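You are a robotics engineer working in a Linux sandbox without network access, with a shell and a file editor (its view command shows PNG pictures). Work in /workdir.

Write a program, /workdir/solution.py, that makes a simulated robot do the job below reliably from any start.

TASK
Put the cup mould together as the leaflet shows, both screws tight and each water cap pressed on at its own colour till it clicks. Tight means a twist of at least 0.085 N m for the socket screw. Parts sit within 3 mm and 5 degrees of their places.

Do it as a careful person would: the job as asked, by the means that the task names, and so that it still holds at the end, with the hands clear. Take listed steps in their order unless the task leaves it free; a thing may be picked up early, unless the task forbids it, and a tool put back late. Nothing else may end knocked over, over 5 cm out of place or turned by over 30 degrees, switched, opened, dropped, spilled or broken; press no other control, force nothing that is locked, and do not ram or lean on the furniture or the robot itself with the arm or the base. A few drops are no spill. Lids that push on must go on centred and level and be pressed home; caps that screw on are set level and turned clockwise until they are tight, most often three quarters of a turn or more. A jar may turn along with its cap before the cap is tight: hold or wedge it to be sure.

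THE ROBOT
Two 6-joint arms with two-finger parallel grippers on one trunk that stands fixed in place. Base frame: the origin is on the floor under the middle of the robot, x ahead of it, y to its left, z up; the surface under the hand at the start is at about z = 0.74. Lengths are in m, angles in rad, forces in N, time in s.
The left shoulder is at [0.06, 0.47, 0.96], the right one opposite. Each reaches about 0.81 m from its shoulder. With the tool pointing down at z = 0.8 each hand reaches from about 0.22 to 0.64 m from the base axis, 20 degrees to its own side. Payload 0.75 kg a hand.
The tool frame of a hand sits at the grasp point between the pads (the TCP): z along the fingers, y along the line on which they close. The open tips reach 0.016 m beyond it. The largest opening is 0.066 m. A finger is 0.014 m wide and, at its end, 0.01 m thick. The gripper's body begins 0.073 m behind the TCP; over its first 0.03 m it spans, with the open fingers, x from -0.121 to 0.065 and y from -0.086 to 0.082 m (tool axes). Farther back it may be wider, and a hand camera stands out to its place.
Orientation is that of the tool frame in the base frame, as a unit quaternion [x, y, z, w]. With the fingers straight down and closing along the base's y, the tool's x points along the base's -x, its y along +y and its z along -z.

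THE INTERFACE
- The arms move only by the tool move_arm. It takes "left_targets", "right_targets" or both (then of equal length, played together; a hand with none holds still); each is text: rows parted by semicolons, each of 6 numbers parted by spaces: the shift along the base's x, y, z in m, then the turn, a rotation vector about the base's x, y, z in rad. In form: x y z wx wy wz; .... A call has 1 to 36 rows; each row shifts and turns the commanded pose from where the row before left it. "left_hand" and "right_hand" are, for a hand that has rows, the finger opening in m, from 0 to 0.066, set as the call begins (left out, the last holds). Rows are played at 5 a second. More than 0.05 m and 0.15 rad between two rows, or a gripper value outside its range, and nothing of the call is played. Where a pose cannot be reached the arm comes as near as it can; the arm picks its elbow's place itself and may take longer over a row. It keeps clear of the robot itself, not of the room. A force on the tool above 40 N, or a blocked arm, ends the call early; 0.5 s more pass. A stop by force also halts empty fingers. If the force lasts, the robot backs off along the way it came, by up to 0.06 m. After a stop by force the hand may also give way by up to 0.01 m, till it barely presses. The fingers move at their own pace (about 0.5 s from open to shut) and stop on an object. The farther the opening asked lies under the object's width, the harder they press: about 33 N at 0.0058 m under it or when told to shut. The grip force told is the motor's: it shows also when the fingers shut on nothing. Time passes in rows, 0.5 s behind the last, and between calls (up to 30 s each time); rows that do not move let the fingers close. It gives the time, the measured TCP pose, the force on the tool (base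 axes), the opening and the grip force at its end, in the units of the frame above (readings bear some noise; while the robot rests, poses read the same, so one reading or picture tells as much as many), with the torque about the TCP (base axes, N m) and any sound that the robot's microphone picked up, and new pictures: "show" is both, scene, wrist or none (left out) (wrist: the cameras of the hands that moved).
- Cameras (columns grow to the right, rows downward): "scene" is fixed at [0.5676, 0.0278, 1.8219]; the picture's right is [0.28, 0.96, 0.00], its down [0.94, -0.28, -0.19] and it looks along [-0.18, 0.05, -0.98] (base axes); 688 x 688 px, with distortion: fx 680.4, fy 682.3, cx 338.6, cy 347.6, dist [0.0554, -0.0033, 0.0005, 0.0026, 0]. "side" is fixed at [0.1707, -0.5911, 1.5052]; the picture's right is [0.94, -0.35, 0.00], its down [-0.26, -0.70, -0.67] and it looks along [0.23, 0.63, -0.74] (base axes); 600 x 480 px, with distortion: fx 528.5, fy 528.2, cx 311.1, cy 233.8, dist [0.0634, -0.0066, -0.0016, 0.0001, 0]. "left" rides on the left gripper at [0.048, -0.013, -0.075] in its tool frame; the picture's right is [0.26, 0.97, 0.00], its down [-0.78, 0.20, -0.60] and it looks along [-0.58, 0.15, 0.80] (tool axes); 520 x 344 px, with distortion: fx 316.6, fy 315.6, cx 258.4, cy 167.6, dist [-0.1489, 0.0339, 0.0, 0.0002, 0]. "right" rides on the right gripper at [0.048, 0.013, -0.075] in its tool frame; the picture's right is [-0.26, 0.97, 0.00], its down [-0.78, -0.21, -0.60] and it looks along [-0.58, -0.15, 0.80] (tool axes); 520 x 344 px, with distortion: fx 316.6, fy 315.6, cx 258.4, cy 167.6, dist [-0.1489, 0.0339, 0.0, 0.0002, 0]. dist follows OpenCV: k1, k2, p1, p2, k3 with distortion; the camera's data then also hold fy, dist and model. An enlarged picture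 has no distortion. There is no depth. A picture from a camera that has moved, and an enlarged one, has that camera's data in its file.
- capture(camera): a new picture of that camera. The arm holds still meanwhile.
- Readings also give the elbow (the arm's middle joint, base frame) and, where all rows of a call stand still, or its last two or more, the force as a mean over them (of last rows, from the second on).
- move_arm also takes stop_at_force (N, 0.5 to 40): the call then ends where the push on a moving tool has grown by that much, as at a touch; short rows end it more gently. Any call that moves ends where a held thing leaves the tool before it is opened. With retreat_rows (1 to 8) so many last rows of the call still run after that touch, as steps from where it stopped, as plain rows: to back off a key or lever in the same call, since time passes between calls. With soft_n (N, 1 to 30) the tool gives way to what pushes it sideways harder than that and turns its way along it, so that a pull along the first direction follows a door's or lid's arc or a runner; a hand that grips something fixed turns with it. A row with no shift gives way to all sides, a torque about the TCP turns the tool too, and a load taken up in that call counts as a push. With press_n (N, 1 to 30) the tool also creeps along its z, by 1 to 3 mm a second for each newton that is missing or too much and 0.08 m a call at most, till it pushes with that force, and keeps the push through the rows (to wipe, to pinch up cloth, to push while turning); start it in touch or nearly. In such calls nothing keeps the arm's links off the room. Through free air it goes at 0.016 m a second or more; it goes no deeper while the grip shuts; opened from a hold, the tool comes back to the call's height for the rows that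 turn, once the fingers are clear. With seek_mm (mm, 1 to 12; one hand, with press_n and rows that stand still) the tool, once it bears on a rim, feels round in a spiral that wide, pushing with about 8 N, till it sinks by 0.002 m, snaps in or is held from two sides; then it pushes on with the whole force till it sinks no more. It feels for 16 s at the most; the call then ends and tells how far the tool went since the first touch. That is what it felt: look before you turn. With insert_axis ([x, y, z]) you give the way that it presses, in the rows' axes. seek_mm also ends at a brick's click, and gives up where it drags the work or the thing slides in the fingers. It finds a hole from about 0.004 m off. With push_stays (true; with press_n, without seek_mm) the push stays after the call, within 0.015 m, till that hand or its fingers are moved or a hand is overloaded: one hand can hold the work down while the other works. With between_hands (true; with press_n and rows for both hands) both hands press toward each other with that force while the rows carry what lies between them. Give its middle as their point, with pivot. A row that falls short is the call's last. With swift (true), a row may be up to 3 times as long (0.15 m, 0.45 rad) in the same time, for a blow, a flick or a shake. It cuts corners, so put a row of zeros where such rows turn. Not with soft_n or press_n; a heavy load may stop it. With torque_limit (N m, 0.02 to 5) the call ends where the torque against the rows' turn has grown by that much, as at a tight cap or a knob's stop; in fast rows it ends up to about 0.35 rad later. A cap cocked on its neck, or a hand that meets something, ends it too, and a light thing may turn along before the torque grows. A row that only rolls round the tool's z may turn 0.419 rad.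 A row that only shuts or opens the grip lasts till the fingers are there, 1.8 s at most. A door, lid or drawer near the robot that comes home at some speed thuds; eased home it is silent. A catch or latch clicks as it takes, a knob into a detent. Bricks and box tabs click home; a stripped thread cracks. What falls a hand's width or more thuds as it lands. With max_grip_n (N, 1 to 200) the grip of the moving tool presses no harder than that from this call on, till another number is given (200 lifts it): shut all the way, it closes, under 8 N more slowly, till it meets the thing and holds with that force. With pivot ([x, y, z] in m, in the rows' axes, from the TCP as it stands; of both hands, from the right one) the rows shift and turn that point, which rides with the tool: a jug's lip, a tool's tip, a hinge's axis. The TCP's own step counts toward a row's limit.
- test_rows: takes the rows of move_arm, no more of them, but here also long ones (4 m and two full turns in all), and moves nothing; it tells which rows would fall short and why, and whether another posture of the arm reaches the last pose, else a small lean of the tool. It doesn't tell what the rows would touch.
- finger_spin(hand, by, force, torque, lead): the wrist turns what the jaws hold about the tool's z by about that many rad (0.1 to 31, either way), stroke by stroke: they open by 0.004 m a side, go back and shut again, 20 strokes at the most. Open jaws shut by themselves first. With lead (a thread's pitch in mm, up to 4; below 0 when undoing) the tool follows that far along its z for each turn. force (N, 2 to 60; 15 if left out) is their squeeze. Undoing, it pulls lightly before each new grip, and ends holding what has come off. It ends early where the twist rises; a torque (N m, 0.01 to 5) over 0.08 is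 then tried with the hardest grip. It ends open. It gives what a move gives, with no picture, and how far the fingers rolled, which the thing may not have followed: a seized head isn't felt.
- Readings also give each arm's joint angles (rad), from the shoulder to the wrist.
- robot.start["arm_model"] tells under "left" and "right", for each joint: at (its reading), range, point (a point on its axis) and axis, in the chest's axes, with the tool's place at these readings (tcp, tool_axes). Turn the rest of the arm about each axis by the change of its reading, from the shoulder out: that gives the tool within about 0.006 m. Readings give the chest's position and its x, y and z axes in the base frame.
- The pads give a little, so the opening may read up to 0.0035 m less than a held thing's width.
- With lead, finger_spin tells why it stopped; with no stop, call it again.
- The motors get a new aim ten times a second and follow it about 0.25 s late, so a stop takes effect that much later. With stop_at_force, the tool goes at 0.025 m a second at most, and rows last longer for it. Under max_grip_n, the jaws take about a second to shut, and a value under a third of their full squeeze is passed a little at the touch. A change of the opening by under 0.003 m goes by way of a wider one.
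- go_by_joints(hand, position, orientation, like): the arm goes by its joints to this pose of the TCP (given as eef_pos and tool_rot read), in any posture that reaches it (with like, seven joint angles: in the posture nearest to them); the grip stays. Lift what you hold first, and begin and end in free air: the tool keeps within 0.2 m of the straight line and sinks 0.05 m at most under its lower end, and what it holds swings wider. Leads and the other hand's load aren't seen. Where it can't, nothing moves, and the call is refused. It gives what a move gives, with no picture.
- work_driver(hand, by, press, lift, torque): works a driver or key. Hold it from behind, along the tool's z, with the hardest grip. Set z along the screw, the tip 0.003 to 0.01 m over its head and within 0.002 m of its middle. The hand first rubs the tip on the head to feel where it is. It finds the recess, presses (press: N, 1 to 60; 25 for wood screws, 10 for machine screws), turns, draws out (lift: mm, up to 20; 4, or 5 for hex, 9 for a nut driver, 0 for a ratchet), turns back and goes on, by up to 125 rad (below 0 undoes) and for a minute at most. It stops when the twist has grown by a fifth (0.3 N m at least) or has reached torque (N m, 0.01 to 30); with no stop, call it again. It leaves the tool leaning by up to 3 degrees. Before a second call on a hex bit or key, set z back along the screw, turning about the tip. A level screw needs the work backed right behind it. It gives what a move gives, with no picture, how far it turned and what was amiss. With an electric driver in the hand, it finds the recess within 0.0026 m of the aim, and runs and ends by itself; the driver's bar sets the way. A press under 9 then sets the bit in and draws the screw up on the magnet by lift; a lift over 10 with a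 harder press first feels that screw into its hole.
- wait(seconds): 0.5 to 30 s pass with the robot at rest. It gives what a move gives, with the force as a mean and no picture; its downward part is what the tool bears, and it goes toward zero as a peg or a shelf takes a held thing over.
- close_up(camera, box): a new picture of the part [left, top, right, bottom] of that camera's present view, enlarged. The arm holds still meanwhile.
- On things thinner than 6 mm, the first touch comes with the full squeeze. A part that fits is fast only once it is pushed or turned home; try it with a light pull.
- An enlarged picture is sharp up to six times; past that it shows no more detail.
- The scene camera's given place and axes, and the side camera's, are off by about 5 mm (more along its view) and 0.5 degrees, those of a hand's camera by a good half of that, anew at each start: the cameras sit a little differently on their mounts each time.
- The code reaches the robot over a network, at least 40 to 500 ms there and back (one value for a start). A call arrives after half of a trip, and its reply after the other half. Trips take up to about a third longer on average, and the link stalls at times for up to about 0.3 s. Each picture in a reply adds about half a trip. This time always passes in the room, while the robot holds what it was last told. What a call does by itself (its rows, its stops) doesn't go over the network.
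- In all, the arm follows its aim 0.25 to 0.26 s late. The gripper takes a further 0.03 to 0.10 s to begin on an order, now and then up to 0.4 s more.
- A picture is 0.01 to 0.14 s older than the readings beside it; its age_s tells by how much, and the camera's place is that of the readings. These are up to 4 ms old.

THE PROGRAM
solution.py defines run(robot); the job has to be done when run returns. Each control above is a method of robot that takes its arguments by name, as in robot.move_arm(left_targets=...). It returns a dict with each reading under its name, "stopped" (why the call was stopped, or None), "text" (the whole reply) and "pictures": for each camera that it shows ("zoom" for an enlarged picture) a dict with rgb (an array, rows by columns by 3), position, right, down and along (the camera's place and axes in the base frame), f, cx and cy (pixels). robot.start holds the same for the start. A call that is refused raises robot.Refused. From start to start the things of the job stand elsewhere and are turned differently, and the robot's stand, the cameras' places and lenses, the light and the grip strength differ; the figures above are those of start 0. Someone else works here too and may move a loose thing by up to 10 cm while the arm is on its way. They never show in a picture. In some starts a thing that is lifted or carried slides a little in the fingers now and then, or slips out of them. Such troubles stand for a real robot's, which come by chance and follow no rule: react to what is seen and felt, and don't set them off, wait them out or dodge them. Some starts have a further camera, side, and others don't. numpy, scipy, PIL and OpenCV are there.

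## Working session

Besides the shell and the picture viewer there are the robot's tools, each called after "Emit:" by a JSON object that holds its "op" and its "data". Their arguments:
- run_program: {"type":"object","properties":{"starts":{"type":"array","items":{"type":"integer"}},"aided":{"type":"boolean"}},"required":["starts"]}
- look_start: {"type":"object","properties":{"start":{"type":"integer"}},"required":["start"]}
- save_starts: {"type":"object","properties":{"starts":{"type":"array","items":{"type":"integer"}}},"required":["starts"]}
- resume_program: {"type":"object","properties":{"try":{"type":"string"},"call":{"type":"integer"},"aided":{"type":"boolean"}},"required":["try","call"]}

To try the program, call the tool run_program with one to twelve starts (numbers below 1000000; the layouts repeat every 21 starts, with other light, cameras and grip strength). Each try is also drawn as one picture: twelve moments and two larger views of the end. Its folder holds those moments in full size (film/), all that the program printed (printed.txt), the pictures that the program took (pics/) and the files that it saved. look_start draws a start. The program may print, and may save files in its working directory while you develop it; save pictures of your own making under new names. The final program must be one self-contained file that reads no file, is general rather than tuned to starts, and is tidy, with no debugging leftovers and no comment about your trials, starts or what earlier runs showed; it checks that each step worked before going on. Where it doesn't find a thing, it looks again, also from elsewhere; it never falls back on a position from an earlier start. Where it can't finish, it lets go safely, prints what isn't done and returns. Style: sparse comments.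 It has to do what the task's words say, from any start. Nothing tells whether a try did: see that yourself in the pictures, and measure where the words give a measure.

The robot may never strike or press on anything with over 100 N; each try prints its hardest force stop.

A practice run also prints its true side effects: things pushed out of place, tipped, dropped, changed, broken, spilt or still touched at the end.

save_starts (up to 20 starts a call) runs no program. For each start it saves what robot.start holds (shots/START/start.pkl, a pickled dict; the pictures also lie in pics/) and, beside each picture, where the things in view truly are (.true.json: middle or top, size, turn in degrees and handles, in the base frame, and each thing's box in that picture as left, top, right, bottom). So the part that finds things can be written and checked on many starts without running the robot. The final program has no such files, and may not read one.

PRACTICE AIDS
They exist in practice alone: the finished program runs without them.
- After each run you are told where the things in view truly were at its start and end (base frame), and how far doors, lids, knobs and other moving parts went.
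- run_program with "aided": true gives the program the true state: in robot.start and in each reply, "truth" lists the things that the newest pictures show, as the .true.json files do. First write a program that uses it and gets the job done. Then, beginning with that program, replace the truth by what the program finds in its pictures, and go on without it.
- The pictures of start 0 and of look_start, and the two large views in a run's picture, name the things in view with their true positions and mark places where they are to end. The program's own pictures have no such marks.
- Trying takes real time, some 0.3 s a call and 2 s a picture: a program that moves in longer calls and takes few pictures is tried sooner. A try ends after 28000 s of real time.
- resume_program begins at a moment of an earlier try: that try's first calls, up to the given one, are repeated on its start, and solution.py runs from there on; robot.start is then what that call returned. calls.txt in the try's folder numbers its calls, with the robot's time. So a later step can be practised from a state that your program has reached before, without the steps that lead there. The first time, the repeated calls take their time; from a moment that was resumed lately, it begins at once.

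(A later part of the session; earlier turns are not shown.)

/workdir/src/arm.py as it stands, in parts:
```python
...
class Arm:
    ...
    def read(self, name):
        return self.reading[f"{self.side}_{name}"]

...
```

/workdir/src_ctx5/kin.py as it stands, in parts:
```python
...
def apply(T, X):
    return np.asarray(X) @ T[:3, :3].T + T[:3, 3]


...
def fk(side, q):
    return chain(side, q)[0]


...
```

```bash
cd /workdir; cat dev/a5.py; python3 dev/a5.py 016_start6 zero tiny up x "bf slow" | cut -c1-170
```

```text
exec(open('dev/geo.py').read())
import sys
np.set_printoptions(precision=1,suppress=True,linewidth=220,floatmode='fixed')
D=pickle.load(open(f'runs/{sys.argv[1]}/jit.pkl','rb'))
_,aim,sag,band=D[0]; print(sag*1e3,band*1e3)
last=None;Rcum=np.eye(3);prev=np.zeros(6)
for tag,tot,q,F,t,w in D[1:]:
    Rcum=rot(tot[3:]-prev[3:])@Rcum; prev=tot
    A=pose(Rcum@aim[:3,:3],aim[:3,3]+tot[:3])
    qa=ik('left',A)
    tau=jacobian('left',q).T@F
    if tag in sys.argv[2:]:
        if tag!=last: print(tag)
        print('  q',(q-D[1][2])*1e3,'lead',(qa-q-sag)*1e3,'tau',np.round(-tau,2).tolist(),round(t,1))
    last=tag
[  0.0 -19.1  -8.4  -0.0  -2.2  -0.0] [1.3 9.2 9.8 2.8 3.6 1.5]
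zero
  q [0.0 0.0 0.0 0.0 0.0 0.0] lead [ 0.8  6.6 10.8  3.2 -5.2 -0.0] tau [-0.18, 1.2, 0.84, -0.0, 0.11, 0.05] 128.8
  q [0.0 0.0 2.0 0.0 0.0 0.0] lead [ 0.8  6.6  8.8  3.2 -5.2 -0.0] tau [-0.31, 0.63, 0.51, -0.03, 0.04, 0.03] 129.8
  q [0.0 0.0 2.0 0.0 0.0 0.0] lead [ 0.8  6.6  8.8  3.2 -5.2 -0.0] tau [0.12, 1.19, 0.95, 0.09, 0.19, 0.03] 130.8
  q [0.0 0.0 2.0 0.0 0.0 0.0] lead [ 0.8  6.6  8.8  3.2 -5.2 -0.0] tau [0.16, 1.13, 0.88, 0.14, 0.17, 0.06] 131.9
  q [ 0.0  0.0  2.0  0.0 -2.0  0.0] lead [ 0.8  6.6  8.8  3.2 -3.2 -0.0] tau [0.4, 0.55, 0.21, 0.09, -0.11, -0.02] 132.9
  q [ 0.0  0.0  4.0  0.0 -2.0  0.0] lead [ 0.8  6.6  6.8  3.2 -3.2 -0.0] tau [0.15, 0.94, 0.56, 0.11, 0.03, 0.05] 134.2
  q [ 0.0  0.0  4.0  0.0 -2.0  0.0] lead [ 0.8  6.6  6.8  3.2 -3.2 -0.0] tau [0.24, 0.24, 0.32, 0.1, 0.08, 0.01] 135.2
  q [ 0.0  1.0  4.0  0.0 -2.0  0.0] lead [ 0.8  5.6  6.8  3.2 -3.2 -0.0] tau [0.08, 1.0, 0.63, 0.09, 0.06, 0.05] 136.2
  q [ 0.0  1.0  4.0  0.0 -2.0  0.0] lead [ 0.8  5.6  6.8  3.2 -3.2 -0.0] tau [-0.11, 0.89, 0.22, 0.03, -0.15, 0.06] 137.3
  q [ 0.0  1.0  4.0  0.0 -2.0  0.0] lead [ 0.8  5.6  6.8  3.2 -3.2 -0.0] tau [0.09, 0.51, 0.25, 0.05, -0.07, 0.02] 138.3
tiny
  q [ 0.0  1.0  4.0  0.0 -2.0  0.0] lead [ 0.8  5.6  6.8  3.2 -3.2 -0.0] tau [-0.04, 0.58, 0.21, 0.03, -0.09, 0.04] 139.3
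  q [ 0.0  1.0  6.0  0.0 -2.0  0.0] lead [ 0.8  5.6  4.8  3.2 -3.2 -0.0] tau [0.32, 0.46, -0.04, 0.11, -0.23, 0.02] 140.4
  q [ 0.0  1.0  6.0  0.0 -2.0  0.0] lead [ 0.8  5.6  4.8  3.2 -3.2 -0.0] tau [-0.2, 0.98, 0.6, 0.01, 0.08, 0.03] 141.6
  q [ 0.0  1.0  6.0  0.0 -2.0  0.0] lead [ 0.8  5.6  4.8  3.2 -3.1 -0.0] tau [-0.13, 0.41, 0.18, -0.04, -0.04, 0.0] 142.6
  q [ 0.0  1.0  6.0  0.0 -2.0  0.0] lead [ 0.8  5.6  4.8  3.2 -3.1  0.0] tau [0.31, 0.67, 0.06, 0.14, -0.22, 0.02] 143.6
  q [ 0.0  3.0  6.0  0.0 -2.0  0.0] lead [ 0.8  3.6  4.7  3.2 -3.1  0.0] tau [-0.22, 0.42, -0.11, 0.0, -0.24, 0.03] 144.7
  q [ 0.0  3.0  6.0  0.0 -2.0  0.0] lead [ 0.8  3.6  4.7  3.2 -3.1  0.0] tau [-0.01, 0.07, -0.26, 0.06, -0.23, 0.04] 145.8
  q [ 0.0  3.0  6.0  0.0 -2.0  0.0] lead [ 0.8  3.6  4.7  3.2 -3.1  0.0] tau [-0.21, 0.41, -0.09, -0.01, -0.24, 0.02] 146.8
  q [ 0.0  3.0  6.0  0.0 -2.0  0.0] lead [ 0.8  3.6  4.7  3.2 -3.1  0.0] tau [-0.0, 0.42, 0.05, -0.01, -0.13, -0.01] 147.8
  q [ 0.0  3.0  6.0  0.0 -2.0  0.0] lead [ 0.8  3.6  4.7  3.2 -3.1  0.0] tau [-0.33, 0.62, -0.12, -0.08, -0.33, 0.0] 148.9
  q [ 0.0  3.0  6.0  0.0 -2.0  0.0] lead [ 0.8  3.6  4.7  3.2 -3.1  0.0] tau [-0.05, -0.05, -0.47, 0.04, -0.35, 0.01] 149.9
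  q [ 0.0  3.0  6.0  0.0 -3.0  0.0] lead [ 0.8  3.6  4.7  3.2 -2.1  0.0] tau [-0.05, 0.44, -0.02, -0.01, -0.19, 0.0] 151.0
up
  q [  4.0  20.0  27.0  -1.0 -49.0   6.0] lead [-3.2  7.4  0.3  4.2  6.4 -6.0] tau [-0.24, 1.01, 1.02, -0.1, 0.3, -0.01] 190.7
  q [  4.0  20.0  27.0  -1.0 -49.0   6.0] lead [-3.2  6.7 -0.2  4.2  7.7 -6.0] tau [-0.53, 0.83, 0.54, -0.15, 0.04, -0.0] 191.7
  q [  4.0  20.0  27.0  -1.0 -49.0   6.0] lead [-3.2  5.9 -0.7  4.2  8.9 -6.0] tau [0.31, 0.27, 0.06, 0.07, -0.09, -0.01] 192.8
  q [  4.0  22.0  27.0  -1.0 -49.0   6.0] lead [-3.2  3.2 -1.3  4.2 10.2 -6.0] tau [-0.31, 0.51, 0.23, -0.11, -0.03, -0.04] 194.0
  q [  4.0  22.0  27.0  -1.0 -49.0   6.0] lead [-3.2  2.5 -1.8  4.2 11.5 -6.0] tau [-0.26, 0.28, 0.17, -0.08, 0.12, -0.01] 195.0
  q [  4.0  22.0  27.0  -1.0 -49.0   6.0] lead [-3.2  1.7 -2.3  4.2 12.8 -6.0] tau [0.05, 0.17, 0.23, 0.04, 0.19, 0.03] 196.1
  q [  4.0  22.0  27.0  -1.0 -49.0   6.0] lead [-3.2  1.0 -2.9  4.2 14.1 -6.0] tau [-0.19, 0.43, 0.49, -0.09, 0.25, -0.01] 197.1
  q [  4.0  22.0  28.0  -1.0 -49.0   6.0] lead [-3.2  0.3 -4.4  4.2 15.4 -6.0] tau [-0.29, -0.13, 0.33, -0.11, 0.36, -0.0] 198.1
  q [  4.0  22.0  28.0  -1.0 -47.0   6.0] lead [-3.2 -0.5 -5.0  4.2 14.6 -6.0] tau [0.19, 0.36, 0.79, 0.04, 0.52, -0.01] 199.2
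  q [  4.0  22.0  28.0  -1.0 -47.0   6.0] lead [-3.2 -1.2 -5.5  4.2 15.9 -6.0] tau [0.11, -0.6, -0.44, 0.0, -0.02, -0.01] 200.2
  q [  4.0  22.0  28.0  -1.0 -45.0   6.0] lead [-3.2 -1.9 -6.1  4.2 15.2 -6.0] tau [0.5, -0.18, 0.11, 0.11, 0.21, -0.01] 201.3
  q [  4.0  22.0  28.0  -1.0 -40.0   6.0] lead [-3.2 -2.7 -6.7  4.2 11.5 -6.0] tau [0.08, -0.74, -1.23, -0.03, -0.53, -0.03] 202.3
  q [  4.0  22.0  28.0  -1.0 -40.0   6.0] lead [-3.2 -3.4 -7.2  4.2 12.8 -6.0] tau [0.38, 0.02, -0.03, 0.04, -0.0, -0.05] 203.4
  q [  4.0  22.0  28.0  -1.0 -40.0   6.0] lead [-3.2 -4.1 -7.8  4.2 14.1 -6.0] tau [0.18, -0.25, -0.14, 0.01, -0.01, -0.03] 204.4
  q [  4.0  22.0  27.0  -1.0 -40.0   6.0] lead [-3.2 -4.8 -7.4  4.2 15.4 -6.0] tau [0.48, -0.51, -0.15, 0.11, 0.14, -0.02] 205.4
  q [  4.0  20.0  27.0  -1.0 -37.0   6.0] lead [-3.2 -3.5 -7.9  4.2 13.7 -6.0] tau [0.64, -0.48, -0.5, 0.1, -0.09, -0.06] 206.5
  q [  4.0  20.0  27.0  -1.0 -37.0   6.0] lead [-3.2 -4.3 -8.5  4.2 15.0 -6.0] tau [-0.18, -0.6, -0.56, -0.07, -0.11, 0.0] 207.5
  q [  4.0  20.0  27.0  -1.0 -30.0   6.0] lead [-3.2 -5.0 -9.1  4.2  9.2 -6.0] tau [0.13, -1.19, -1.17, 0.08, -0.31, 0.01] 208.6
  q [  4.0  20.0  27.0  -1.0 -28.0   6.0] lead [-3.2 -5.7 -9.7  4.2  8.5 -6.0] tau [0.14, -1.2, -1.62, 0.06, -0.65, 0.0] 209.6
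  q [  4.0  20.0  25.0  -1.0 -26.0   6.0] lead [-3.2 -6.4 -8.3  4.2  7.8 -6.0] tau [0.15, -1.19, -1.68, 0.1, -0.7, 0.03] 210.8
  q [  4.0  20.0  25.0  -1.0 -24.0   6.0] lead [-3.2 -7.1 -8.9  4.2  7.1 -6.0] tau [0.08, -0.88, -0.9, 0.05, -0.25, 0.01] 211.8
  q [  4.0  20.0  23.0  -1.0 -24.0   6.0] lead [-3.2 -7.8 -7.4  4.2  8.4 -6.0] tau [0.35, -1.12, -1.06, 0.11, -0.3, -0.03] 212.9
  q [  4.0  20.0  23.0  -1.0 -24.0   6.0] lead [-3.2 -8.5 -8.0  4.2  9.7 -6.0] tau [-0.27, -0.96, -0.71, -0.07, -0.07, -0.01] 213.9
  q [  4.0  20.0  23.0  -1.0 -24.0   6.0] lead [-3.2 -9.2 -8.6  4.2 11.0 -6.0] tau [0.04, -0.49, -0.61, 0.05, -0.18, 0.02] 214.9
  q [  4.0  19.0  23.0  -1.0 -23.0   6.0] lead [-3.2 -8.9 -9.2  4.2 11.3 -6.0] tau [-0.1, -0.99, -0.84, -0.0, -0.17, 0.01] 216.0
  q [  4.0  19.0  20.0  -1.0 -17.0   6.0] lead [-3.2 -9.6 -6.8  4.2  6.6 -6.0] tau [-0.43, -1.56, -1.9, -0.06, -0.74, 0.01] 217.0
  q [  4.0  19.0  18.0  -1.0 -17.0   6.0] lead [ -3.2 -10.3  -5.4   4.2   7.9  -6.0] tau [-0.23, -0.49, 0.08, 0.0, 0.21, 0.04] 218.1
  q [  4.0  19.0  18.0  -1.0 -14.0   6.0] lead [ -3.2 -11.0  -6.1   4.2   6.3  -6.0] tau [0.39, -0.82, -1.02, 0.15, -0.35, 0.01] 219.1
  q [  4.0  19.0  16.0  -1.0 -14.0   6.0] lead [ -3.2 -11.7  -4.7   4.2   7.6  -6.0] tau [-0.08, -0.94, -1.18, -0.02, -0.44, 0.0] 220.1
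  q [  4.0  19.0  16.0  -1.0 -14.0   6.0] lead [ -3.2 -12.4  -5.3   4.2   8.9  -6.0] tau [-0.37, -1.3, -1.38, -0.09, -0.46, -0.0] 221.2
  q [  4.0  19.0  14.0  -1.0 -10.0   6.0] lead [ -3.2 -13.1  -3.9   4.2   6.2  -6.0] tau [0.1, -1.43, -1.64, 0.05, -0.61, 0.01] 222.2
  q [  4.0  19.0  14.0  -1.0 -10.0   6.0] lead [ -3.2 -13.8  -4.5   4.2   7.5  -6.0] tau [0.62, -1.6, -1.66, 0.18, -0.56, 0.04] 223.2
  q [  4.0  17.0  13.0  -1.0 -10.0   6.0] lead [ -3.2 -12.5  -4.1   4.2   8.8  -6.0] tau [0.21, -1.38, -1.56, 0.1, -0.55, 0.04] 224.3
  q [ 4.0 17.0 13.0 -1.0 -9.0  6.0] lead [ -3.2 -13.2  -4.8   4.2   9.1  -6.0] tau [0.15, -0.96, -0.78, -0.01, -0.14, -0.03] 225.3
  q [ 4.0 17.0 13.0 -1.0 -9.0  6.0] lead [ -3.2 -13.8  -5.4   4.2  10.4  -6.0] tau [-0.12, -1.08, -0.55, -0.02, 0.04, 0.01] 226.4
  q [ 4.0 17.0 11.0  0.0 -5.0  6.0] lead [ -3.2 -14.5  -4.0   3.2   7.7  -6.0] tau [-0.04, -1.45, -1.21, -0.03, -0.29, -0.02] 227.4
  q [ 4.0 17.0 11.0  0.0 -5.0  6.0] lead [ -3.2 -15.2  -4.7   3.1   9.0  -6.0] tau [-0.42, -1.8, -1.43, -0.09, -0.35, -0.01] 228.4
  q [ 4.0 17.0 11.0  0.0 -5.0  6.0] lead [ -3.2 -15.9  -5.3   3.1  10.4  -6.0] tau [-0.17, -1.53, -0.97, -0.05, -0.08, 0.01] 229.4
  q [ 4.0 15.0 11.0  0.0 -2.0  6.0] lead [ -3.2 -14.6  -5.9   3.1   8.7  -6.0] tau [0.3, -0.96, 0.14, 0.09, 0.47, 0.01] 230.5
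  q [ 4.0 15.0  9.0  0.0 -2.0  6.0] lead [ -3.2 -15.2  -4.6   3.1  10.0  -6.0] tau [0.04, -0.58, 0.56, 0.01, 0.64, -0.02] 231.5
  q [ 4.0 15.0  9.0  0.0  3.0  6.0] lead [ -3.2 -15.9  -5.2   3.1   6.3  -6.0] tau [-0.09, -1.3, -0.63, -0.0, 0.08, -0.01] 232.5
  q [ 4.0 15.0  9.0  0.0  3.0  6.0] lead [ -3.2 -16.6  -5.9   3.1   7.6  -6.0] tau [-0.03, -1.49, -0.76, 0.0, 0.03, 0.0] 233.6
  q [ 4.0 14.0  9.0  0.0  5.0  6.0] lead [ -3.2 -16.2  -6.5   3.1   7.0  -6.0] tau [0.06, -1.53, -1.06, 0.04, -0.15, 0.01] 234.6
  q [ 4.0 14.0  7.0  0.0  5.0  6.0] lead [ -3.2 -16.9  -5.2   3.1   8.3  -6.0] tau [0.28, -1.58, -0.53, 0.07, 0.23, -0.02] 235.7
  q [ 4.0 14.0  7.0  0.0  5.0  6.0] lead [ -3.2 -17.6  -5.9   3.1   9.6  -6.0] tau [0.05, -1.72, -0.03, 0.07, 0.55, 0.03] 236.7
  q [ 4.0 14.0  7.0  0.0 10.0  6.0] lead [ -3.2 -18.2  -6.5   3.1   5.9  -6.0] tau [-0.49, -1.82, -1.03, -0.13, -0.04, 0.0] 237.7
  q [ 4.0 12.0  6.0  0.0 10.0  6.0] lead [ -3.2 -16.9  -6.2   3.1   7.3  -6.0] tau [0.27, -1.6, -0.98, 0.08, -0.08, -0.01] 238.8
  q [ 4.0 12.0  6.0  0.0 10.0  6.0] lead [ -3.2 -17.5  -6.9   3.1   8.6  -6.0] tau [-0.02, -1.03, 0.44, 0.02, 0.69, 0.01] 239.8
  q [ 4.0 12.0  6.0  0.0 10.0  6.0] lead [ -3.2 -18.2  -7.5   3.1   9.9  -5.9] tau [-0.18, -1.85, -0.27, -0.04, 0.46, 0.01] 240.8
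  q [ 4.0 10.0  6.0  0.0 14.0  6.0] lead [ -3.2 -16.9  -8.2   3.1   7.2  -5.9] tau [0.11, -1.74, -0.88, -0.0, 0.04, -0.0] 241.9
x
  q [ 4.0 10.0  4.0  0.0 14.0  6.0] lead [ -2.5 -15.7  -8.2   2.8   8.1  -5.1] tau [-0.35, -1.88, -1.15, -0.09, -0.12, 0.01] 242.9
  q [ 4.0 10.0  4.0  0.0 14.0  6.0] lead [ -1.7 -14.5 -10.2   2.5   8.9  -4.2] tau [0.23, -1.63, -0.86, 0.08, 0.03, 0.0] 243.9
  q [ 4.0 10.0  2.0  0.0 16.0  7.0] lead [ -1.0 -13.4 -10.2   2.2   7.8  -4.3] tau [0.38, -1.21, -1.03, 0.12, -0.23, 0.01] 245.0
  q [ 4.0 10.0 -1.0  0.0 17.0  7.0] lead [ -0.3 -12.2  -9.3   1.9   7.6  -3.5] tau [-0.1, -1.25, -1.42, -0.06, -0.46, -0.03] 246.0
  q [ 4.0  8.0 -1.0  0.0 17.0  7.0] lead [  0.4  -9.0 -11.3   1.6   8.5  -2.6] tau [0.04, -0.94, -0.42, -0.02, -0.01, -0.0] 247.1
  q [ 4.0  8.0 -3.0  0.0 17.0  7.0] lead [  1.1  -7.8 -11.3   1.4   9.3  -1.7] tau [0.47, -1.21, -0.96, 0.11, -0.16, -0.01] 248.1
  q [ 7.0  8.0 -3.0  0.0 17.0 11.0] lead [ -1.2  -6.7 -13.3   1.1  10.2  -4.9] tau [0.29, -1.22, -1.62, 0.06, -0.66, 0.01] 249.2
  q [ 7.0  8.0 -8.0  0.0 19.0 13.0] lead [ -0.5  -5.5 -10.4   0.8   9.0  -6.0] tau [-0.12, -1.64, -1.96, -0.1, -0.74, -0.04] 250.2
  q [ 7.0  8.0 -8.0  0.0 19.0 13.0] lead [  0.2  -4.3 -12.4   0.5   9.9  -5.2] tau [-0.07, -0.96, -1.52, -0.06, -0.67, -0.01] 251.2
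  q [ 7.0  8.0 -8.0  0.0 21.0 13.0] lead [  0.9  -3.1 -14.5   0.2   8.8  -4.3] tau [0.06, -1.47, -2.02, -0.03, -0.86, -0.04] 252.3
  q [  9.0   8.0 -22.0  -1.0  26.0  14.0] lead [-0.4 -1.9 -2.5  0.9  4.6 -4.4] tau [0.8, -1.03, -2.31, 0.15, -1.2, -0.04] 253.3
  q [ 11.0   8.0 -22.0  -1.0  26.0  16.0] lead [-1.7 -0.7 -4.6  0.6  5.5 -5.6] tau [-0.11, -0.62, -1.57, -0.08, -0.87, -0.04] 254.3
  q [ 11.0   8.0 -24.0  -1.0  26.0  16.0] lead [-1.0  0.4 -4.6  0.3  6.4 -4.7] tau [0.19, -0.62, -1.19, -0.01, -0.58, -0.04] 255.4
  q [ 12.0   8.0 -24.0  -1.0  26.0  16.0] lead [-1.2  1.6 -6.7  0.0  7.2 -3.9] tau [-0.18, -0.5, -1.08, -0.1, -0.54, -0.02] 256.5
  q [ 12.0   8.0 -24.0  -1.0  26.0  16.0] lead [-0.5  2.8 -8.8 -0.2  8.1 -3.0] tau [0.65, -1.19, -1.57, 0.13, -0.67, -0.02] 257.5
  q [ 14.0   8.0 -26.0  -3.0  26.0  20.0] lead [-1.8  4.0 -8.8  1.5  9.0 -6.2] tau [0.07, -0.92, -2.08, -0.03, -1.12, -0.03] 258.6
  q [ 14.0   8.0 -26.0  -3.0  26.0  20.0] lead [ -1.1   5.2 -10.9   1.2   9.9  -5.4] tau [0.18, -0.75, -1.6, 0.04, -0.84, 0.01] 259.6
  q [ 14.0   8.0 -28.0  -3.0  28.0  20.0] lead [ -0.5   6.4 -11.0   0.9   8.8  -4.5] tau [0.15, -0.43, -2.3, -0.02, -1.43, -0.04] 260.6
  q [ 14.0   8.0 -29.0  -3.0  30.0  20.0] lead [  0.2   7.6 -12.1   0.6   7.6  -3.7] tau [0.41, -0.84, -2.32, 0.06, -1.31, -0.02] 261.7
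  q [ 14.0  10.0 -35.0  -3.0  31.0  20.0] lead [ 0.9  6.8 -8.2  0.3  7.5 -2.8] tau [0.54, -0.6, -2.31, 0.09, -1.34, -0.04] 262.7
  q [ 14.0  10.0 -40.0  -3.0  35.0  20.0] lead [ 1.6  8.0 -5.3  0.1  4.4 -2.0] tau [0.27, -0.61, -2.51, -0.01, -1.49, -0.06] 263.8
  q [ 14.0  12.0 -40.0  -3.0  35.0  20.0] lead [ 2.3  7.2 -7.4 -0.2  5.3 -1.2] tau [0.36, -0.86, -2.56, 0.04, -1.44, -0.06] 264.8
  q [ 16.0  12.0 -42.0  -3.0  37.0  21.0] lead [ 1.0  8.5 -7.5 -0.5  4.2 -1.3] tau [0.36, -0.97, -2.5, 0.09, -1.36, -0.0] 265.8
  q [ 18.0  12.0 -43.0  -5.0  38.0  25.0] lead [-0.3  9.7 -8.6  1.2  4.1 -4.5] tau [-0.13, -0.72, -2.36, -0.14, -1.36, -0.05] 266.9
bf slow
  q [ 19.0   0.0 -82.0  53.0 145.0 -43.0] lead [ -3.2 -20.7  -8.7   2.7  11.5  -6.0] tau [0.05, -1.04, 0.22, -0.02, 0.56, -0.02] 366.1
  q [ 19.0   5.0 -50.0  53.0  73.0 -43.0] lead [ -3.2   8.3   6.8   5.8   2.2 -11.5] tau [-0.44, 1.1, 1.11, -0.09, 0.33, 0.05] 369.5
  q [ 19.0   1.0 -82.0  53.0 147.0 -42.0] lead [ -3.2 -21.7  -8.7   2.7   9.5  -7.0] tau [-0.04, -1.33, -0.53, -0.0, 0.2, -0.0] 372.9
  q [ 19.0   7.0 -50.0  53.0  72.0 -43.0] lead [ -3.2   6.3   6.8   5.8   3.2 -11.5] tau [0.45, 1.31, 1.16, 0.13, 0.29, -0.01] 376.4
  q [ 19.0   0.0 -78.0  53.0 143.0 -43.0] lead [ -3.2 -20.7 -12.7   2.7  13.5  -6.0] tau [-0.13, -2.33, -1.39, -0.02, -0.09, 0.01] 379.8
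  q [ 19.0   8.0 -50.0  53.0  70.0 -45.0] lead [-3.2  5.3  6.8  5.8  5.2 -9.5] tau [-0.3, 1.61, 1.35, -0.1, 0.33, 0.01] 383.2
  q [ 19.0   1.0 -80.0  53.0 145.0 -45.0] lead [ -3.2 -21.7 -10.7   2.7  11.5  -4.0] tau [-0.05, -1.96, -1.03, -0.02, 0.01, -0.01] 386.7
  q [ 19.0   1.0 -43.0  53.0  70.0 -45.0] lead [-3.2 12.3 -0.2  5.8  5.2 -9.5] tau [0.2, 1.71, 1.58, 0.08, 0.46, 0.04] 390.1
  q [ 19.0   0.0 -78.0  53.0 143.0 -45.0] lead [ -3.2 -20.7 -12.7   2.7  13.5  -4.0] tau [-0.41, -1.7, -0.86, -0.11, 0.07, 0.01] 393.6
  q [ 19.0   7.0 -49.0  53.0  72.0 -45.0] lead [-3.2  6.3  5.8  5.8  3.2 -9.5] tau [-0.31, 0.69, 0.4, -0.07, -0.07, 0.01] 397.0
  q [ 19.0   0.0 -78.0  53.0 145.0 -45.0] lead [ -3.2 -20.7 -12.7   2.7  11.5  -4.0] tau [0.31, -1.77, -0.8, 0.1, 0.15, -0.01] 400.5
  q [ 19.0   8.0 -52.0  53.0  73.0 -43.0] lead [ -3.2   5.3   8.8   5.8   2.2 -11.5] tau [0.15, 1.3, 0.99, 0.05, 0.19, 0.0] 403.9
  q [ 19.0   0.0 -80.0  53.0 145.0 -43.0] lead [ -3.2 -20.7 -10.7   2.7  11.5  -6.0] tau [-0.83, -1.79, -0.91, -0.21, 0.08, 0.02] 407.3
  q [ 19.0  10.0 -55.0  53.0  73.0 -45.0] lead [-3.2  3.3 11.8  5.8  2.2 -9.5] tau [0.06, 1.34, 1.03, 0.02, 0.19, 0.01] 410.8
  q [ 19.0  -2.0 -80.0  53.0 145.0 -43.0] lead [ -3.2 -18.7 -10.7   2.7  11.5  -6.0] tau [0.32, -2.13, -1.3, 0.08, -0.09, -0.02] 414.2
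  q [ 19.0   5.0 -52.0  53.0  73.0 -43.0] lead [ -3.2   8.3   8.8   5.8   2.2 -11.5] tau [-0.04, 1.13, 0.88, 0.01, 0.17, 0.03] 417.6
  q [ 19.0  -2.0 -80.0  53.0 147.0 -42.0] lead [ -3.2 -18.7 -10.7   2.7   9.5  -7.0] tau [-0.02, -2.28, -1.24, -0.05, 0.02, -0.05] 421.1
  q [ 19.0   3.0 -45.0  53.0  70.0 -43.0] lead [ -3.2  10.3   1.8   5.8   5.2 -11.5] tau [-0.28, 1.21, 0.83, -0.06, 0.1, 0.03] 424.5
  q [ 19.0   1.0 -80.0  53.0 145.0 -43.0] lead [ -3.2 -21.7 -10.7   2.7  11.5  -6.0] tau [-0.05, -1.97, -1.12, -0.07, 0.0, -0.06] 427.9
  q [ 19.0   5.0 -47.0  53.0  72.0 -47.0] lead [-3.2  8.3  3.8  5.8  3.2 -7.5] tau [-0.15, 1.2, 0.71, -0.01, -0.0, 0.01] 431.4
```

```bash
cd /workdir; cat > dev/a6.py <<'EOF'
exec(open('dev/geo.py').read())
import sys
np.set_printoptions(precision=2,suppress=True,linewidth=220,floatmode='fixed')
for run in ('016_start6','016_start2'):
    D=pickle.load(open(f'runs/{run}/jit.pkl','rb'))[1:]
    for tag in ('bf','bf slow','bf ease','bf x'):
        Q=np.array([d[2] for d in D if d[0]==tag])[2:]
        for k in (0,1):
            P=np.array([apply(fk('left',q),(0.004,0,0.0125)) for q in Q[k::2]])
            print(run,tag,k,'q sd',Q[k::2].std(0)*1e3,'tip sd',P.std(0)*1e3)
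    for tag in ('zero','tiny','fingers','down','up','x','y','wz','wx'):
        Q=np.array([d[2] for d in D if d[0]==tag]); P=np.array([apply(fk('left',q),(0.004,0,0.0125)) for q in Q])
        print(run,tag,'step mean',np.diff(P,axis=0).mean(0)*1e3,'sd',np.diff(P,axis=0).std(0)*1e3)
EOF
python3 dev/a6.py; cat dev/a4.py; for s in 0 1 2 6; do dev/L 015_start$s | grep "at grasp" | awk '{print $7}' | tr '\n' ' '; echo; done
```

```text
016_start6 bf 0 q sd [0.99 3.78 8.33 0.94 4.65 1.94] tip sd [1.01 1.08 1.52]
016_start6 bf 1 q sd [0.99 3.89 7.51 0.31 4.31 2.20] tip sd [1.02 0.83 0.72]
016_start6 bf slow 0 q sd [0.00 1.10 1.26 0.00 1.33 1.17] tip sd [0.16 0.14 0.64]
016_start6 bf slow 1 q sd [0.00 2.62 3.52 0.00 1.25 1.33] tip sd [0.54 0.48 0.65]
016_start6 bf ease 0 q sd [0.00 1.25 2.45 0.00 1.56 0.82] tip sd [0.40 0.36 0.61]
016_start6 bf ease 1 q sd [0.00 1.63 1.95 0.00 1.56 0.83] tip sd [0.29 0.26 0.77]
016_start6 bf x 0 q sd [1.69 3.90 5.95 0.00 3.36 1.97] tip sd [0.78 1.15 1.11]
016_start6 bf x 1 q sd [1.71 3.28 4.45 0.99 2.08 1.94] tip sd [0.54 1.01 0.90]
016_start6 zero step mean [-0.08  0.08 -0.19] sd [0.23 0.22 0.31]
016_start6 tiny step mean [-0.04  0.04 -0.15] sd [0.15 0.14 0.35]
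016_start6 fingers step mean [ 0.30  0.14 -0.31] sd [0.68 0.25 0.44]
016_start6 down step mean [ 0.03  0.00 -0.38] sd [0.34 0.30 0.67]
016_start6 up step mean [-0.07  0.07  0.18] sd [0.33 0.31 0.45]
016_start6 x step mean [ 0.53 -0.08  0.57] sd [0.71 0.61 0.98]
016_start6 y step mean [ 0.04  0.47 -0.35] sd [0.60 0.39 0.41]
016_start6 wz step mean [0.08 0.08 0.09] sd [0.48 0.34 0.44]
016_start6 wx step mean [-0.03  0.08  0.21] sd [0.38 0.48 0.45]
016_start2 bf 0 q sd [1.59 3.03 7.03 0.87 3.11 1.99] tip sd [1.15 1.11 1.49]
016_start2 bf 1 q sd [1.59 2.75 7.87 0.50 5.81 2.11] tip sd [0.97 0.99 1.48]
016_start2 bf slow 0 q sd [0.00 0.99 1.87 0.47 0.92 0.82] tip sd [0.27 0.33 0.34]
016_start2 bf slow 1 q sd [0.00 1.55 4.11 0.47 2.82 0.50] tip sd [0.48 0.46 0.88]
016_start2 bf ease 0 q sd [0.00 1.37 1.94 0.00 1.10 0.74] tip sd [0.31 0.29 0.57]
016_start2 bf ease 1 q sd [0.00 1.47 1.59 0.47 1.64 0.47] tip sd [0.18 0.22 0.58]
016_start2 bf x 0 q sd [1.15 3.62 4.37 0.47 1.70 1.71] tip sd [0.72 0.65 0.80]
016_start2 bf x 1 q sd [1.26 4.06 4.78 0.31 1.25 1.13] tip sd [0.81 0.94 0.83]
016_start2 zero step mean [ 0.17 -0.02  0.00] sd [0.31 0.35 0.45]
016_start2 tiny step mean [ 0.02 -0.02 -0.09] sd [0.15 0.14 0.41]
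016_start2 fingers step mean [-0.15  0.14 -0.16] sd [0.64 0.56 0.22]
016_start2 down step mean [ 0.08 -0.06 -0.37] sd [0.29 0.27 0.61]
016_start2 up step mean [-0.03  0.04  0.20] sd [0.29 0.28 0.41]
016_start2 x step mean [ 0.51 -0.13  0.58] sd [0.54 0.56 0.76]
016_start2 y step mean [-0.05  0.45 -0.41] sd [0.48 0.57 0.73]
016_start2 wz step mean [0.06 0.07 0.09] sd [0.41 0.23 0.42]
016_start2 wx step mean [ 0.01 -0.01  0.29] sd [0.46 0.40 0.72]
import pickle,sys,numpy as np
np.set_printoptions(precision=1,suppress=True,linewidth=200,floatmode='fixed')
L,_=pickle.load(open(f'runs/{sys.argv[1]}/log.pkl','rb'))
# runs of >=4 single steps
i=0;out=0
while i<len(L):
    j=i
    while j<len(L) and L[j][8]==1 and L[j][1]: j+=1
    if j-i>=4 and out<int(sys.argv[2]):
        out+=1
        print('episode',i,L[i][0],'q',np.round(L[i][2],2).tolist(),'band',L[i][7]*1e3)
        for r in L[i-2:j]:
            print('  n',r[8],'step',(r[3]-r[2])*1e3,'miss',(r[6]-r[3])*1e3,'lead after',(r[5]-r[6])*1e3)
    i=max(j,i+1)
1 4 1 2 2 4 1 4 1 2 2 4 4 2 2 4 4 1 
1 1 1 1 4 2 4 1 2 1 1 2 4 4 
4 3 1 1 4 4 3 1 1 1 3 1 4 
1 1 4 4 4 4 2 4 4 4 3 3 3 4 3 3 4 1 
```

```bash
cd /workdir; dev/L 015_start2 | sed -n '/tighten/,$p' | grep -v "locate\|   top" | cut -c1-230 | sed 's/^\[[0-9]* \(p[0-9]*\) \([0-9]*s\) [^]]*\]/\1 \2/; s/; the commanded pose is now the measured one//' | head -90
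```

```text
p149 910s tighten right 0.0 [135. -45.] [0.0041 0. 0.034 ]
p150 916s top 0.94 [-0.81 -0.69]
p150 921s rests [-0.4 0.8 -0.9 0.5 -3.8 -2.4] [2.1, 1.6, 12.2]
p150 922s shut 0.0086 24.7 [-0.08, -0.03, 0.06] [-0.1 1.6 -0.4 3.2 -4.1 1.7]
p150 928s turned {} 2 False -180.0 0.0087 [9.2, 8.2, -2.8] [-0.19, 0.08, 0.05] [ 2.1 -1.2 -1.3 -6.4 -0.5 -0. ]
p151 936s top 0.94 [-0.53 -0.68]
p151 941s rests [ 0.9 -0.1 -0.7 0.4 -3.4 -3.8] [0.7, 0.1, 8.3]
p151 942s shut 0.0088 24.6 [0.09, -0.06, 0.0] [ 1.4 0.4 -0.1 1.7 -4.8 -7.8]
p151 948s turned {} 2 False -180.0 0.0088 [6.6, 5.0, -2.9] [-0.13, -0.02, 0.04] [-0.2 2. -0.7 0. 11.6 -0. ]
p152 956s top 0.91 [-0.24 -0.6 ]
p152 961s rests [ 0.3 1. -0.9 -0.7 2.5 -0.2] [-4.1, -2.9, 3.0]
p152 962s shut 0.0088 25.5 [-0.02, 0.04, -0.03] [ 0.8 0.8 -0.9 -1.3 0.6 0.6]
p152 968s turned {} 2 False -180.0 0.0088 [2.2, 2.7, -3.8] [0.15, -0.16, 0.03] [ 0.8 1.9 -0.8 -5.3 1. 0. ]
p153 976s top 0.93 [ 0.1 -0.5]
p153 981s rests [-0.6 -0.4 -0.5 -5.1 -1.1 2.7] [3.5, 2.5, 9.4]
p153 982s shut 0.0086 25.0 [0.05, -0.05, 0.0] [-0.1 0.1 0.1 -3.8 -2.5 5.6]
p153 988s turned {} 2 False -180.0 0.0086 [5.6, 6.8, -3.8] [-0.13, 0.05, 0.01] [-0.1 2.2 -0.9 0.5 10. -0. ]
p154 996s top 0.94 [ 0.36 -0.47]
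p154 1000s rests [-0.1 0.3 -0.3 -0.3 0.3 5.1] [6.7, 7.1, -1.0]
p154 1002s shut 0.0086 24.8 [0.18, -0.08, -0.03] [-0.1 0.3 -0.3 -0.3 0.3 5.1]
p154 1007s turned {} 2 False -180.0 0.0086 [6.4, 6.7, 0.6] [-0.16, 0.16, 0.05] [ 0.7 1.6 -0.9 -4. 6.6 0. ]
p155 1016s top 0.93 [ 0.56 -0.54]
p155 1020s rests [ 0.3 0.7 -0.4 -0.6 -1.1 3.8] [2.3, 2.6, 8.8]
p155 1022s shut 0.0087 24.7 [0.17, -0.17, -0.01] [ 0. 0.4 -0.4 -2. 0.4 3.8]
p155 1028s turned {} 2 False -179.0 0.0087 [4.2, 4.4, -0.6] [0.14, -0.13, 0.09] [ 1.1 1.9 -0.3 0. 7.2 -0. ]
p156 1036s top 0.92 [ 0.71 -0.48]
p156 1041s rests [ 0.2 1. -0.2 3.9 -3.4 1.2] [-1.4, -1.3, 6.4]
p156 1042s shut 0.0089 25.4 [0.14, -0.17, -0.01] [-0.1 0.7 -0.2 2.6 -1.9 1.2]
p156 1048s turned {} 2 False -180.0 0.0089 [2.0, 3.0, -4.8] [0.1, -0.2, 0.05] [ 0.8 2. -0.5 -3.3 3.7 0. ]
p157 1056s top 0.88 [ 1.49 -0.48]
p157 1061s rests [-0. -0.4 0. -4.1 -1. 3.9] [-5.6, -4.4, 9.7]
p157 1063s shut 0.0086 24.9 [-0.07, 0.09, 0.01] [ 1.1 0.7 0.6 -0. -5.3 5.9]
p157 1068s turned {} 2 False -180.0 0.0085 [5.9, 7.0, -1.4] [-0.03, 0.16, 0.05] [-0.2 2. -0.2 1.6 -1.4 0. ]
p158 1076s top 0.91 [ 1.58 -0.41]
p158 1081s rests [ 0.1 -0.9 -0.4 0. -1.7 -8.8] [3.0, 1.9, 11.5]
p158 1082s shut 0.0083 25.0 [-0.12, 0.04, 0.07] [ 0.1 -0.4 -0.7 2.7 -1.9 -9.6]
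p158 1088s TEXT stopped in row 25 (right hand): the held thing left the tool
p158 1088s turned {} 2 None -180.0 0.0 [1.1, 2.5, 0.4] [-0.09, 0.03, 0.02] [ 4.4 -2.7 -0.4 -4.2 2.5 0. ]
p159 1096s top 0.34 [ 1.58 -0.41]
p159 1102s rests [ 0.8 -1.9 -1. -0.1 -2.2 0.2] [-3.6, -3.6, 7.5]
p159 1103s shut 0.0089 24.9 [0.16, -0.07, 0.0] [ 1. -1.7 -1.3 -0.1 -2.2 -5.8]
p159 1109s turned {} 2 False -179.0 0.0089 [5.3, 6.0, -1.0] [-0.11, 0.05, 0.14] [-0.4 0.6 -0.7 0.6 1.3 -0. ]
p160 1117s top 0.46 [ 1.58 -0.41]
p160 1124s rests [ 0.6 -0.3 -1.1 -2.7 3.6 -0.9] [0.5, 0.1, 6.4]
p160 1125s shut 0.0088 24.8 [0.08, -0.02, 0.0] [-0.5 1. -1.1 -5.5 1. -1.4]
p160 1128s TEXT stopped in row 7 (right hand): the torque grew by the amount asked
p160 1128s turned {'torque_limit': 0.06} 0 True -43.0 0.0088 [0.9, 0.1, 0.2] [-0.03, -0.02, -0.02] [-0.4 1.6 -1.1 -0.1 2. 0. ]
p161 1133s top 0.79 [ 1.66 -0.31]
p161 1138s rests [ 0.6 0.1 -0.9 -0. -2.6 0.9] [-1.0, -0.4, 1.2]
p161 1139s shut 0.0087 24.3 [0.02, -0.07, -0.07] [ 0.8 0.8 -0.4 2.7 -2.8 0.2]
p161 1142s TEXT stopped in row 6 (right hand): the torque grew by the amount asked
p161 1142s turned {'torque_limit': 0.085} 0 True -36.0 0.0086 [2.2, 2.0, 1.5] [-0.14, 0.11, -0.02] [ 0.4 1.3 -0.8 -2.8 -2. -0. ]
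p162 1146s top 0.95 [1.81 0.07]
p162 1152s rests [ 0.5 0.4 -1.2 0.3 0.9 -0.2] [-3.6, -4.4, 2.3]
p162 1153s shut 0.0091 25.0 [0.05, -0.06, 0.01] [ 0.5 -0.3 -1.2 -1.1 2.4 -5.2]
p162 1156s turned {'torque_limit': 0.11} 0 False -44.0 0.0091 [6.8, 6.9, -5.1] [-0.09, -0.05, 0.14] [ 0.8 0.7 -0.6 -6.1 5.8 -0. ]
p163 1162s top 0.69 [1.8 0.09]
p163 1167s rests [-1. -0.4 -1.3 -6.6 2.7 6.6] [-2.3, -1.7, 7.6]
p163 1168s shut 0.0088 24.9 [0.07, -0.12, 0.03] [-1. 0.1 -1.1 -4.5 3.2 5.8]
p163 1171s turned {'torque_limit': 0.135} 0 False -45.0 0.0089 [2.4, 3.1, -5.9] [0.01, -0.09, 0.11] [-0.2 0.7 -0.4 -3.1 1.8 -0. ]
p164 1176s top 0.73 [1.79 0.15]
p164 1180s rests [ 1. -0.3 -0.9 2.6 1.4 4.3] [1.0, 1.4, 6.9]
p164 1181s shut 0.0089 25.2 [0.05, -0.05, -0.04] [ 0.8 -0. -0.9 4. 2.7 3.5]
p164 1185s turned {'torque_limit': 0.16} 0 False -44.0 0.009 [3.9, 3.7, -4.0] [0.06, -0.15, 0.11] [ 1.3 -0.2 -0.3 1.1 -5.5 0. ]
p165 1189s top 0.77 [1.73 0.16]
p165 1194s rests [-1. 0.4 -1.8 -1.8 5.2 1.4] [1.2, 1.5, 4.1]
p165 1195s shut 0.0089 24.7 [-0.1, 0.01, 0.03] [-0.2 1. -0.8 2.9 2.8 -3.3]
p165 1198s turned {'torque_limit': 0.06} 3 False -45.0 0.009 [7.6, 7.0, -3.2] [-0.06, 0.17, 0.14] [-0.5 -0.2 -0.4 -1.7 5.7 0. ]
p166 1203s top 0.6 [1.73 0.16]
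p166 1208s rests [ 0.5 -0.4 -1. -3. 3. -8.3] [-1.1, -0.9, 3.1]
p166 1209s TEXT stopped in row 1 (right hand): the force on the tool passed its limit at 40 N (the readings are from after the stop)
p166 1209s TROUBLE the right arm was stopped: stopped in row 1 (right hand): the force on the tool passed its limit at 40 N (the readings are from after the stop)
p166 1212s tighten right 0.0 [135. -45.] [0.0041 0. 0.034 ]
p167 1217s top 0.95 [1.73 0.07]
p167 1222s rests [-0.6 0.2 -0.6 -0.7 -3.8 -1.4] [-0.6, -1.4, 6.6]
p167 1223s shut 0.0088 25.2 [0.16, -0.21, -0.02] [-0.2 0.1 -0.1 -2. -5.1 -3.6]
p167 1226s TEXT stopped in row 13 (right hand): the held thing left the tool
p167 1226s turned {} 2 None -81.0 0.0 [1.8, 2.3, 0.8] [-0.13, 0.06, -0.01] [ 1.7 4.5 0.4 8.1 -4.8 -0. ]
p168 1232s top 0.5 [1.73 0.07]
p168 1237s rests [-0.1 -1.1 -1.1 -0.5 1.2 3. ] [1.6, 1.5, 8.9]
p168 1238s shut 0.0086 24.8 [0.05, -0.01, -0.04] [ 0.6 -0.8 -0.6 0.2 -0.9 4.4]
p168 1243s TEXT stopped in row 21 (right hand): the held thing left the tool
p168 1243s turned {} 2 None -139.0 0.0001 [-1.0, -1.1, -0.2] [-0.1, 0.04, -0.02] [ 4.9 -3.5 -0.6 8.6 -9.7 0. ]
p169 1251s top 0.48 [1.73 0.07]
p169 1256s rests [-0.6 -0. -1. 0.8 -0.4 0.9] [-2.8, -1.7, 4.9]
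p169 1257s shut 0.0087 25.2 [0.17, -0.09, -0.03] [-0.9 -0. -1.2 -3.3 -1.5 0.5]
p169 1262s TEXT stopped in row 21 (right hand): the held thing left the tool
p169 1262s turned {} 2 None -143.0 0.0003 [-1.6, -0.8, 0.4] [-0.07, 0.02, 0.04] [ 4.8 -3.3 -0.2 6. -6.6 0. ]
p170 1269s top 0.49 [1.73 0.07]
p170 1274s rests [ 0.5 -1. -0.9 -2.6 -3.7 3. ] [0.4, -0.6, 6.6]
```

```bash
cd /workdir; dev/L 015_start0 | grep "tighten\|turned" | cut -c1-200 | sed 's/^\[[0-9]* \(p[0-9]*\) \([0-9]*s\) [^]]*\]/\1/; s/{.torque_limit.: /L/' | awk '{$NF="";print}' | cut -c1-110; ls runs/017_start0/pics | tail -5; cat dev/p1.py
```

```text
p150 tighten right 14.999999999999998 [105. -15.] [0.0007 0. 
p151 turned {} 2 False -120.0 0.0089 [-9.1, -9.6, 0.5] [0.2, -0.12, 0.03] [-0.6 0.5 -2. 4.3 2.4 0. 
p152 turned {} 2 False -120.0 0.0086 [-7.6, -9.7, 0.5] [0.22, -0.1, 0.03] [ 0.8 0.1 -1.1 -0.1 -0.4 -0. 
p153 turned {} 2 False -120.0 0.0087 [-9.4, -9.9, 0.9] [0.2, -0.04, 0.05] [-0.1 0.2 -1.3 4. 0.6 0. 
p154 turned {} 2 False -120.0 0.0086 [-8.8, -10.0, 2.6] [0.2, -0.02, 0.03] [-0.3 1.1 -1.5 7.7 -4.7 -0. 
p155 turned {} 2 False -120.0 0.0084 [-7.7, -9.2, -0.1] [0.24, -0.12, 0.05] [-0.2 1.6 -1.4 -0.8 -2.8 -0. 
p156 turned {} 2 False -120.0 0.0084 [-7.1, -7.5, 0.5] [0.18, -0.09, 0.02] [ 0.1 1.8 -0.4 7.7 3.6 0. 
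p157 turned {} 2 False -120.0 0.0086 [-7.4, -8.0, 1.6] [0.17, -0.11, 0.09] [-0.6 2.6 -0.2 9.1 -2.8 0. 
p158 turned {} 2 False -120.0 0.0084 [-7.1, -8.0, 2.3] [0.17, -0.02, 0.02] [-1.6 2.4 -0.4 8.1 -3.2 0. 
p159 turned {} 2 False -120.0 0.0082 [-7.1, -6.9, -0.8] [0.22, -0.05, 0.06] [-3.4 2.6 -1.1 -0.7 2.4 -0. 
p160 turned {} 2 False -120.0 0.0081 [-7.1, -9.2, -0.2] [0.21, -0.05, 0.0] [ 0.3 1.5 -1.5 -2.2 4.8 -0. 
p161 turned {} 2 False -120.0 0.0085 [-8.2, -9.2, 0.8] [0.24, -0.05, 0.04] [-1.3 1.5 -1. 5.6 -1.9 0. 
p162 turned {} 2 False -120.0 0.0084 [0.1, 0.1, 1.9] [-0.15, 0.08, 0.04] [-2. 2. -1.3 -7. -0.3 0. 
p163 turned {} 2 False -119.0 0.0087 [-7.3, -8.2, 2.1] [0.15, -0.08, 0.12] [-0.5 1.5 -1.7 0.7 -3. -0. 
p164 turned L0.06} 0 False -44.0 0.0086 [-7.3, -7.7, 0.3] [0.15, -0.03, 0.06] [-1.5 0.6 -1.3 1.2 3.3 0. 
p165 turned L0.085} 0 False -45.0 0.0084 [-6.8, -7.5, 1.2] [0.13, -0.09, 0.04] [-0.4 1.1 -1.4 3.5 2.3 -0. 
p166 turned L0.11} 0 False -44.0 0.0083 [-7.7, -8.8, -0.1] [0.2, -0.1, 0.06] [-2.2 0.6 -1.5 -1.6 4.2 0. 
p167 turned L0.135} 0 False -44.0 0.0082 [-7.7, -8.0, 0.8] [0.16, -0.08, 0.01] [-1.1 0.7 -1.6 -1.5 1.1 -0. 
p168 turned L0.16} 0 False -44.0 0.0081 [-8.2, -8.0, 0.9] [0.04, -0.08, 0.0] [0.3 1.1 0.2 0.9 2.6 0. 
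p169 turned L0.06} 3 True -3.0 0.0088 [-7.2, -6.5, -3.0] [0.04, -0.13, -0.05] [-1.9 -0.6 -1.3 -4.8 5.1 0. 
p170 turned L0.085} 3 True -4.0 0.0082 [-6.3, -6.6, -2.8] [0.03, -0.15, -0.01] [-1.7 0.1 -1.9 0.5 4.4 -0. 
p171 turned L0.11} 3 True -15.0 0.0087 [0.5, -0.9, -0.8] [-0.04, -0.14, -0.04] [-0. 1.5 -1.6 0.4 4.2 0. 
p172 turned L0.135} 3 False -45.0 0.0085 [-6.8, -7.6, 1.1] [0.17, -0.03, -0.02] [-1.1 1.7 -0.4 5.2 1.4 -0. 
p173 turned L0.16} 3 False -44.0 0.0089 [-5.8, -6.6, 2.6] [0.18, -0.09, 0.02] [-0.5 1. -1.5 4.7 7.1 0. 
p174 tighten left 0.0 [ 45. -135.] [0.0041 0. 0.034 
p175 turned {} 2 False -179.0 0.0087 [8.1, -7.6, 0.2] [0.0, 0.08, 0.08] [ 2.6 -0.4 -2.3 1.1 -0.3 0. 
p176 turned {} 2 False -179.0 0.0086 [5.5, -4.3, -4.0] [-0.13, 0.0, 0.02] [ 1.8 0.2 -1.1 -2.8 -4.8 -0. 
p177 turned {} 2 False -179.0 0.0081 [9.3, -9.8, -1.9] [0.04, 0.06, 0.07] [ 0.9 0.4 -1.1 -10.1 -8.2 -0. 
p178 turned {} 2 False -180.0 0.0085 [9.8, -10.2, -2.2] [0.18, 0.17, 0.07] [ 1.4 0.5 -1.1 -6.4 -13.9 -0. 
p179 turned {} 2 False -180.0 0.0084 [9.1, -9.1, -0.9] [0.01, 0.09, 0.03] [ 2.1 -0.8 -0.5 -12.2 -10.3 
p180 turned {} 2 False -179.0 0.0083 [5.8, -5.3, -3.7] [-0.01, -0.07, 0.12] [ 2.7 0.8 -1.6 -4.3 -11.8 -0. 
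p181 turned {} 2 False -180.0 0.0082 [5.7, -5.4, -5.6] [-0.06, -0.08, 0.04] [ 1.5 -0.1 -1. -5.5 -10.2 -0. 
p182 turned {} 2 False -180.0 0.0083 [5.1, -5.2, -4.3] [-0.05, 0.0, 0.02] [ 2.1 0.4 -1.3 -5.2 -7.2 -0. 
p183 turned {} 2 False -179.0 0.0084 [8.2, -7.0, -2.8] [0.1, 0.0, 0.07] [ 3.2 0.8 -1.4 -5. -2.9 -0. 
p184 turned L0.06} 0 True -3.0 0.0089 [1.3, -2.6, 1.6] [0.08, 0.2, -0.03] [ 0.1 0.1 -1.3 -1.9 -2.5 -0. 
p185 turned L0.085} 0 False -44.0 0.008 [3.1, -3.6, -6.2] [-0.19, -0.04, 0.13] [ 0.6 0.5 -1.8 -0.6 -2. 0. 
p186 turned L0.11} 0 False -45.0 0.0081 [5.8, -3.9, -5.9] [0.02, -0.07, 0.02] [ 0.8 1.7 -1.2 2.2 1.7 -0. 
p187 turned L0.135} 0 False -44.0 0.0083 [8.2, -7.7, -3.9] [0.14, 0.06, 0.11] [ 1.1 1.3 -1. 0.1 -0.7 0. 
p188 turned L0.16} 0 False -45.0 0.0082 [9.3, -9.7, -2.9] [0.1, 0.1, 0.05] [ 0.5 1.1 -0.9 3.1 1.4 -0. 
p189 turned L0.06} 3 True -9.0 0.0088 [3.3, -2.5, 2.1] [0.08, 0.17, -0.05] [ 0.4 0.2 -0.9 4.4 -0.6 -0. 
p190 turned L0.085} 3 True -1.0 0.0084 [5.5, -5.7, 4.8] [0.11, 0.15, -0.03] [ 0.4 -0.4 -1.6 3.2 -0.9 0. 
p191 turned L0.11} 3 False -44.0 0.0085 [7.4, -7.0, -3.6] [0.13, 0.04, 0.06] [ 1.3 1.6 -1.2 -1.1 3.2 0. 
p192 turned L0.135} 3 True -7.0 0.0088 [2.5, -2.6, 2.5] [0.14, 0.13, -0.03] [-0.4 0.5 -1.5 0.8 4.8 -0. 
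p193 turned L0.16} 3 False -44.0 0.0082 [7.7, -6.5, -3.2] [0.13, 0.13, 0.05] [ 2.4 1.3 -1.4 -1.9 5.4 0. 
377_right.png
395_right.json
395_right.png
397_right.json
397_right.png
exec(open('dev/geo.py').read())
import time
class R: pass
LEAF=pickle.load(open('my/leaf.pkl','rb'))
def mkworld(i):
    w=World(None); B=true_base(i); w.things=[Thing('base',B),Thing('rack',B@RACK_BEHIND),Thing('key',B@pose(p=(.24,.135,0))),Thing('leaflet',LEAF[i][0] if i not in (4,11,13) else B@pose(p=(0,.27,0)))]
    w.things+=[Thing(k,T) for k,T in truth(i)]
    if i not in (4,11,13) and w.has_room('red cap',LEAF[i][1]): w.things.append(Thing('red cap',LEAF[i][1]))
    return w
def mkarms(i):
    r=R(); r.start=pickle.load(open(f'shots/{i}/start.pkl','rb')); return [Arm(r,s) for s in('left','right')]
if __name__=='__main__' and sys.argv[0].endswith('p1.py'):
  for i in map(int,sys.argv[1:]):
    arms=mkarms(i); w=mkworld(i); w.red_side=1; B=w.one('base').T; t0=time.time(); out=[]; P=Planner(w,arms)
    for stage,step in enumerate(STEPS):
        n=0
        while P.goals(step.kind) and P.waiting(step.kind) and n<6:
            n+=1
            try: m=P.next_move(stage)
            except Trouble as e:
                t=P.waiting(step.kind)[0]; out.append(f'FAIL {e} {(inv(B)@t.T)[:2,3]*1e3}'); t.T=P.goals(step.kind)[0]; t.placed=True; continue
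            p=m.plan
            if p.cost>14 or not m.final: out.append(f'{m.thing.kind}:{p.arm.side[0]}{np.degrees(p.hold.lean):.0f}/{p.take.cost:.0f}/{p.put.cost:.0f}'+(f'{p.take.way}' if p.take.way[1] else '')+(f'b{p.take.back}' if p.take.back>.06 else '')+('' if m.final else f'@{stage}{((inv(B)@m.thing.T)[:2,3]*1e3).round()}->{((inv(B)@m.goal)[:2,3]*1e3).round()}')+('WEB' if p.hold.cost>29 else ''))
            m.thing.T=m.goal; m.thing.placed=m.final
    print(i,B[:2,3].round(2),' '.join(out),round(time.time()-t0),flush=True)
```

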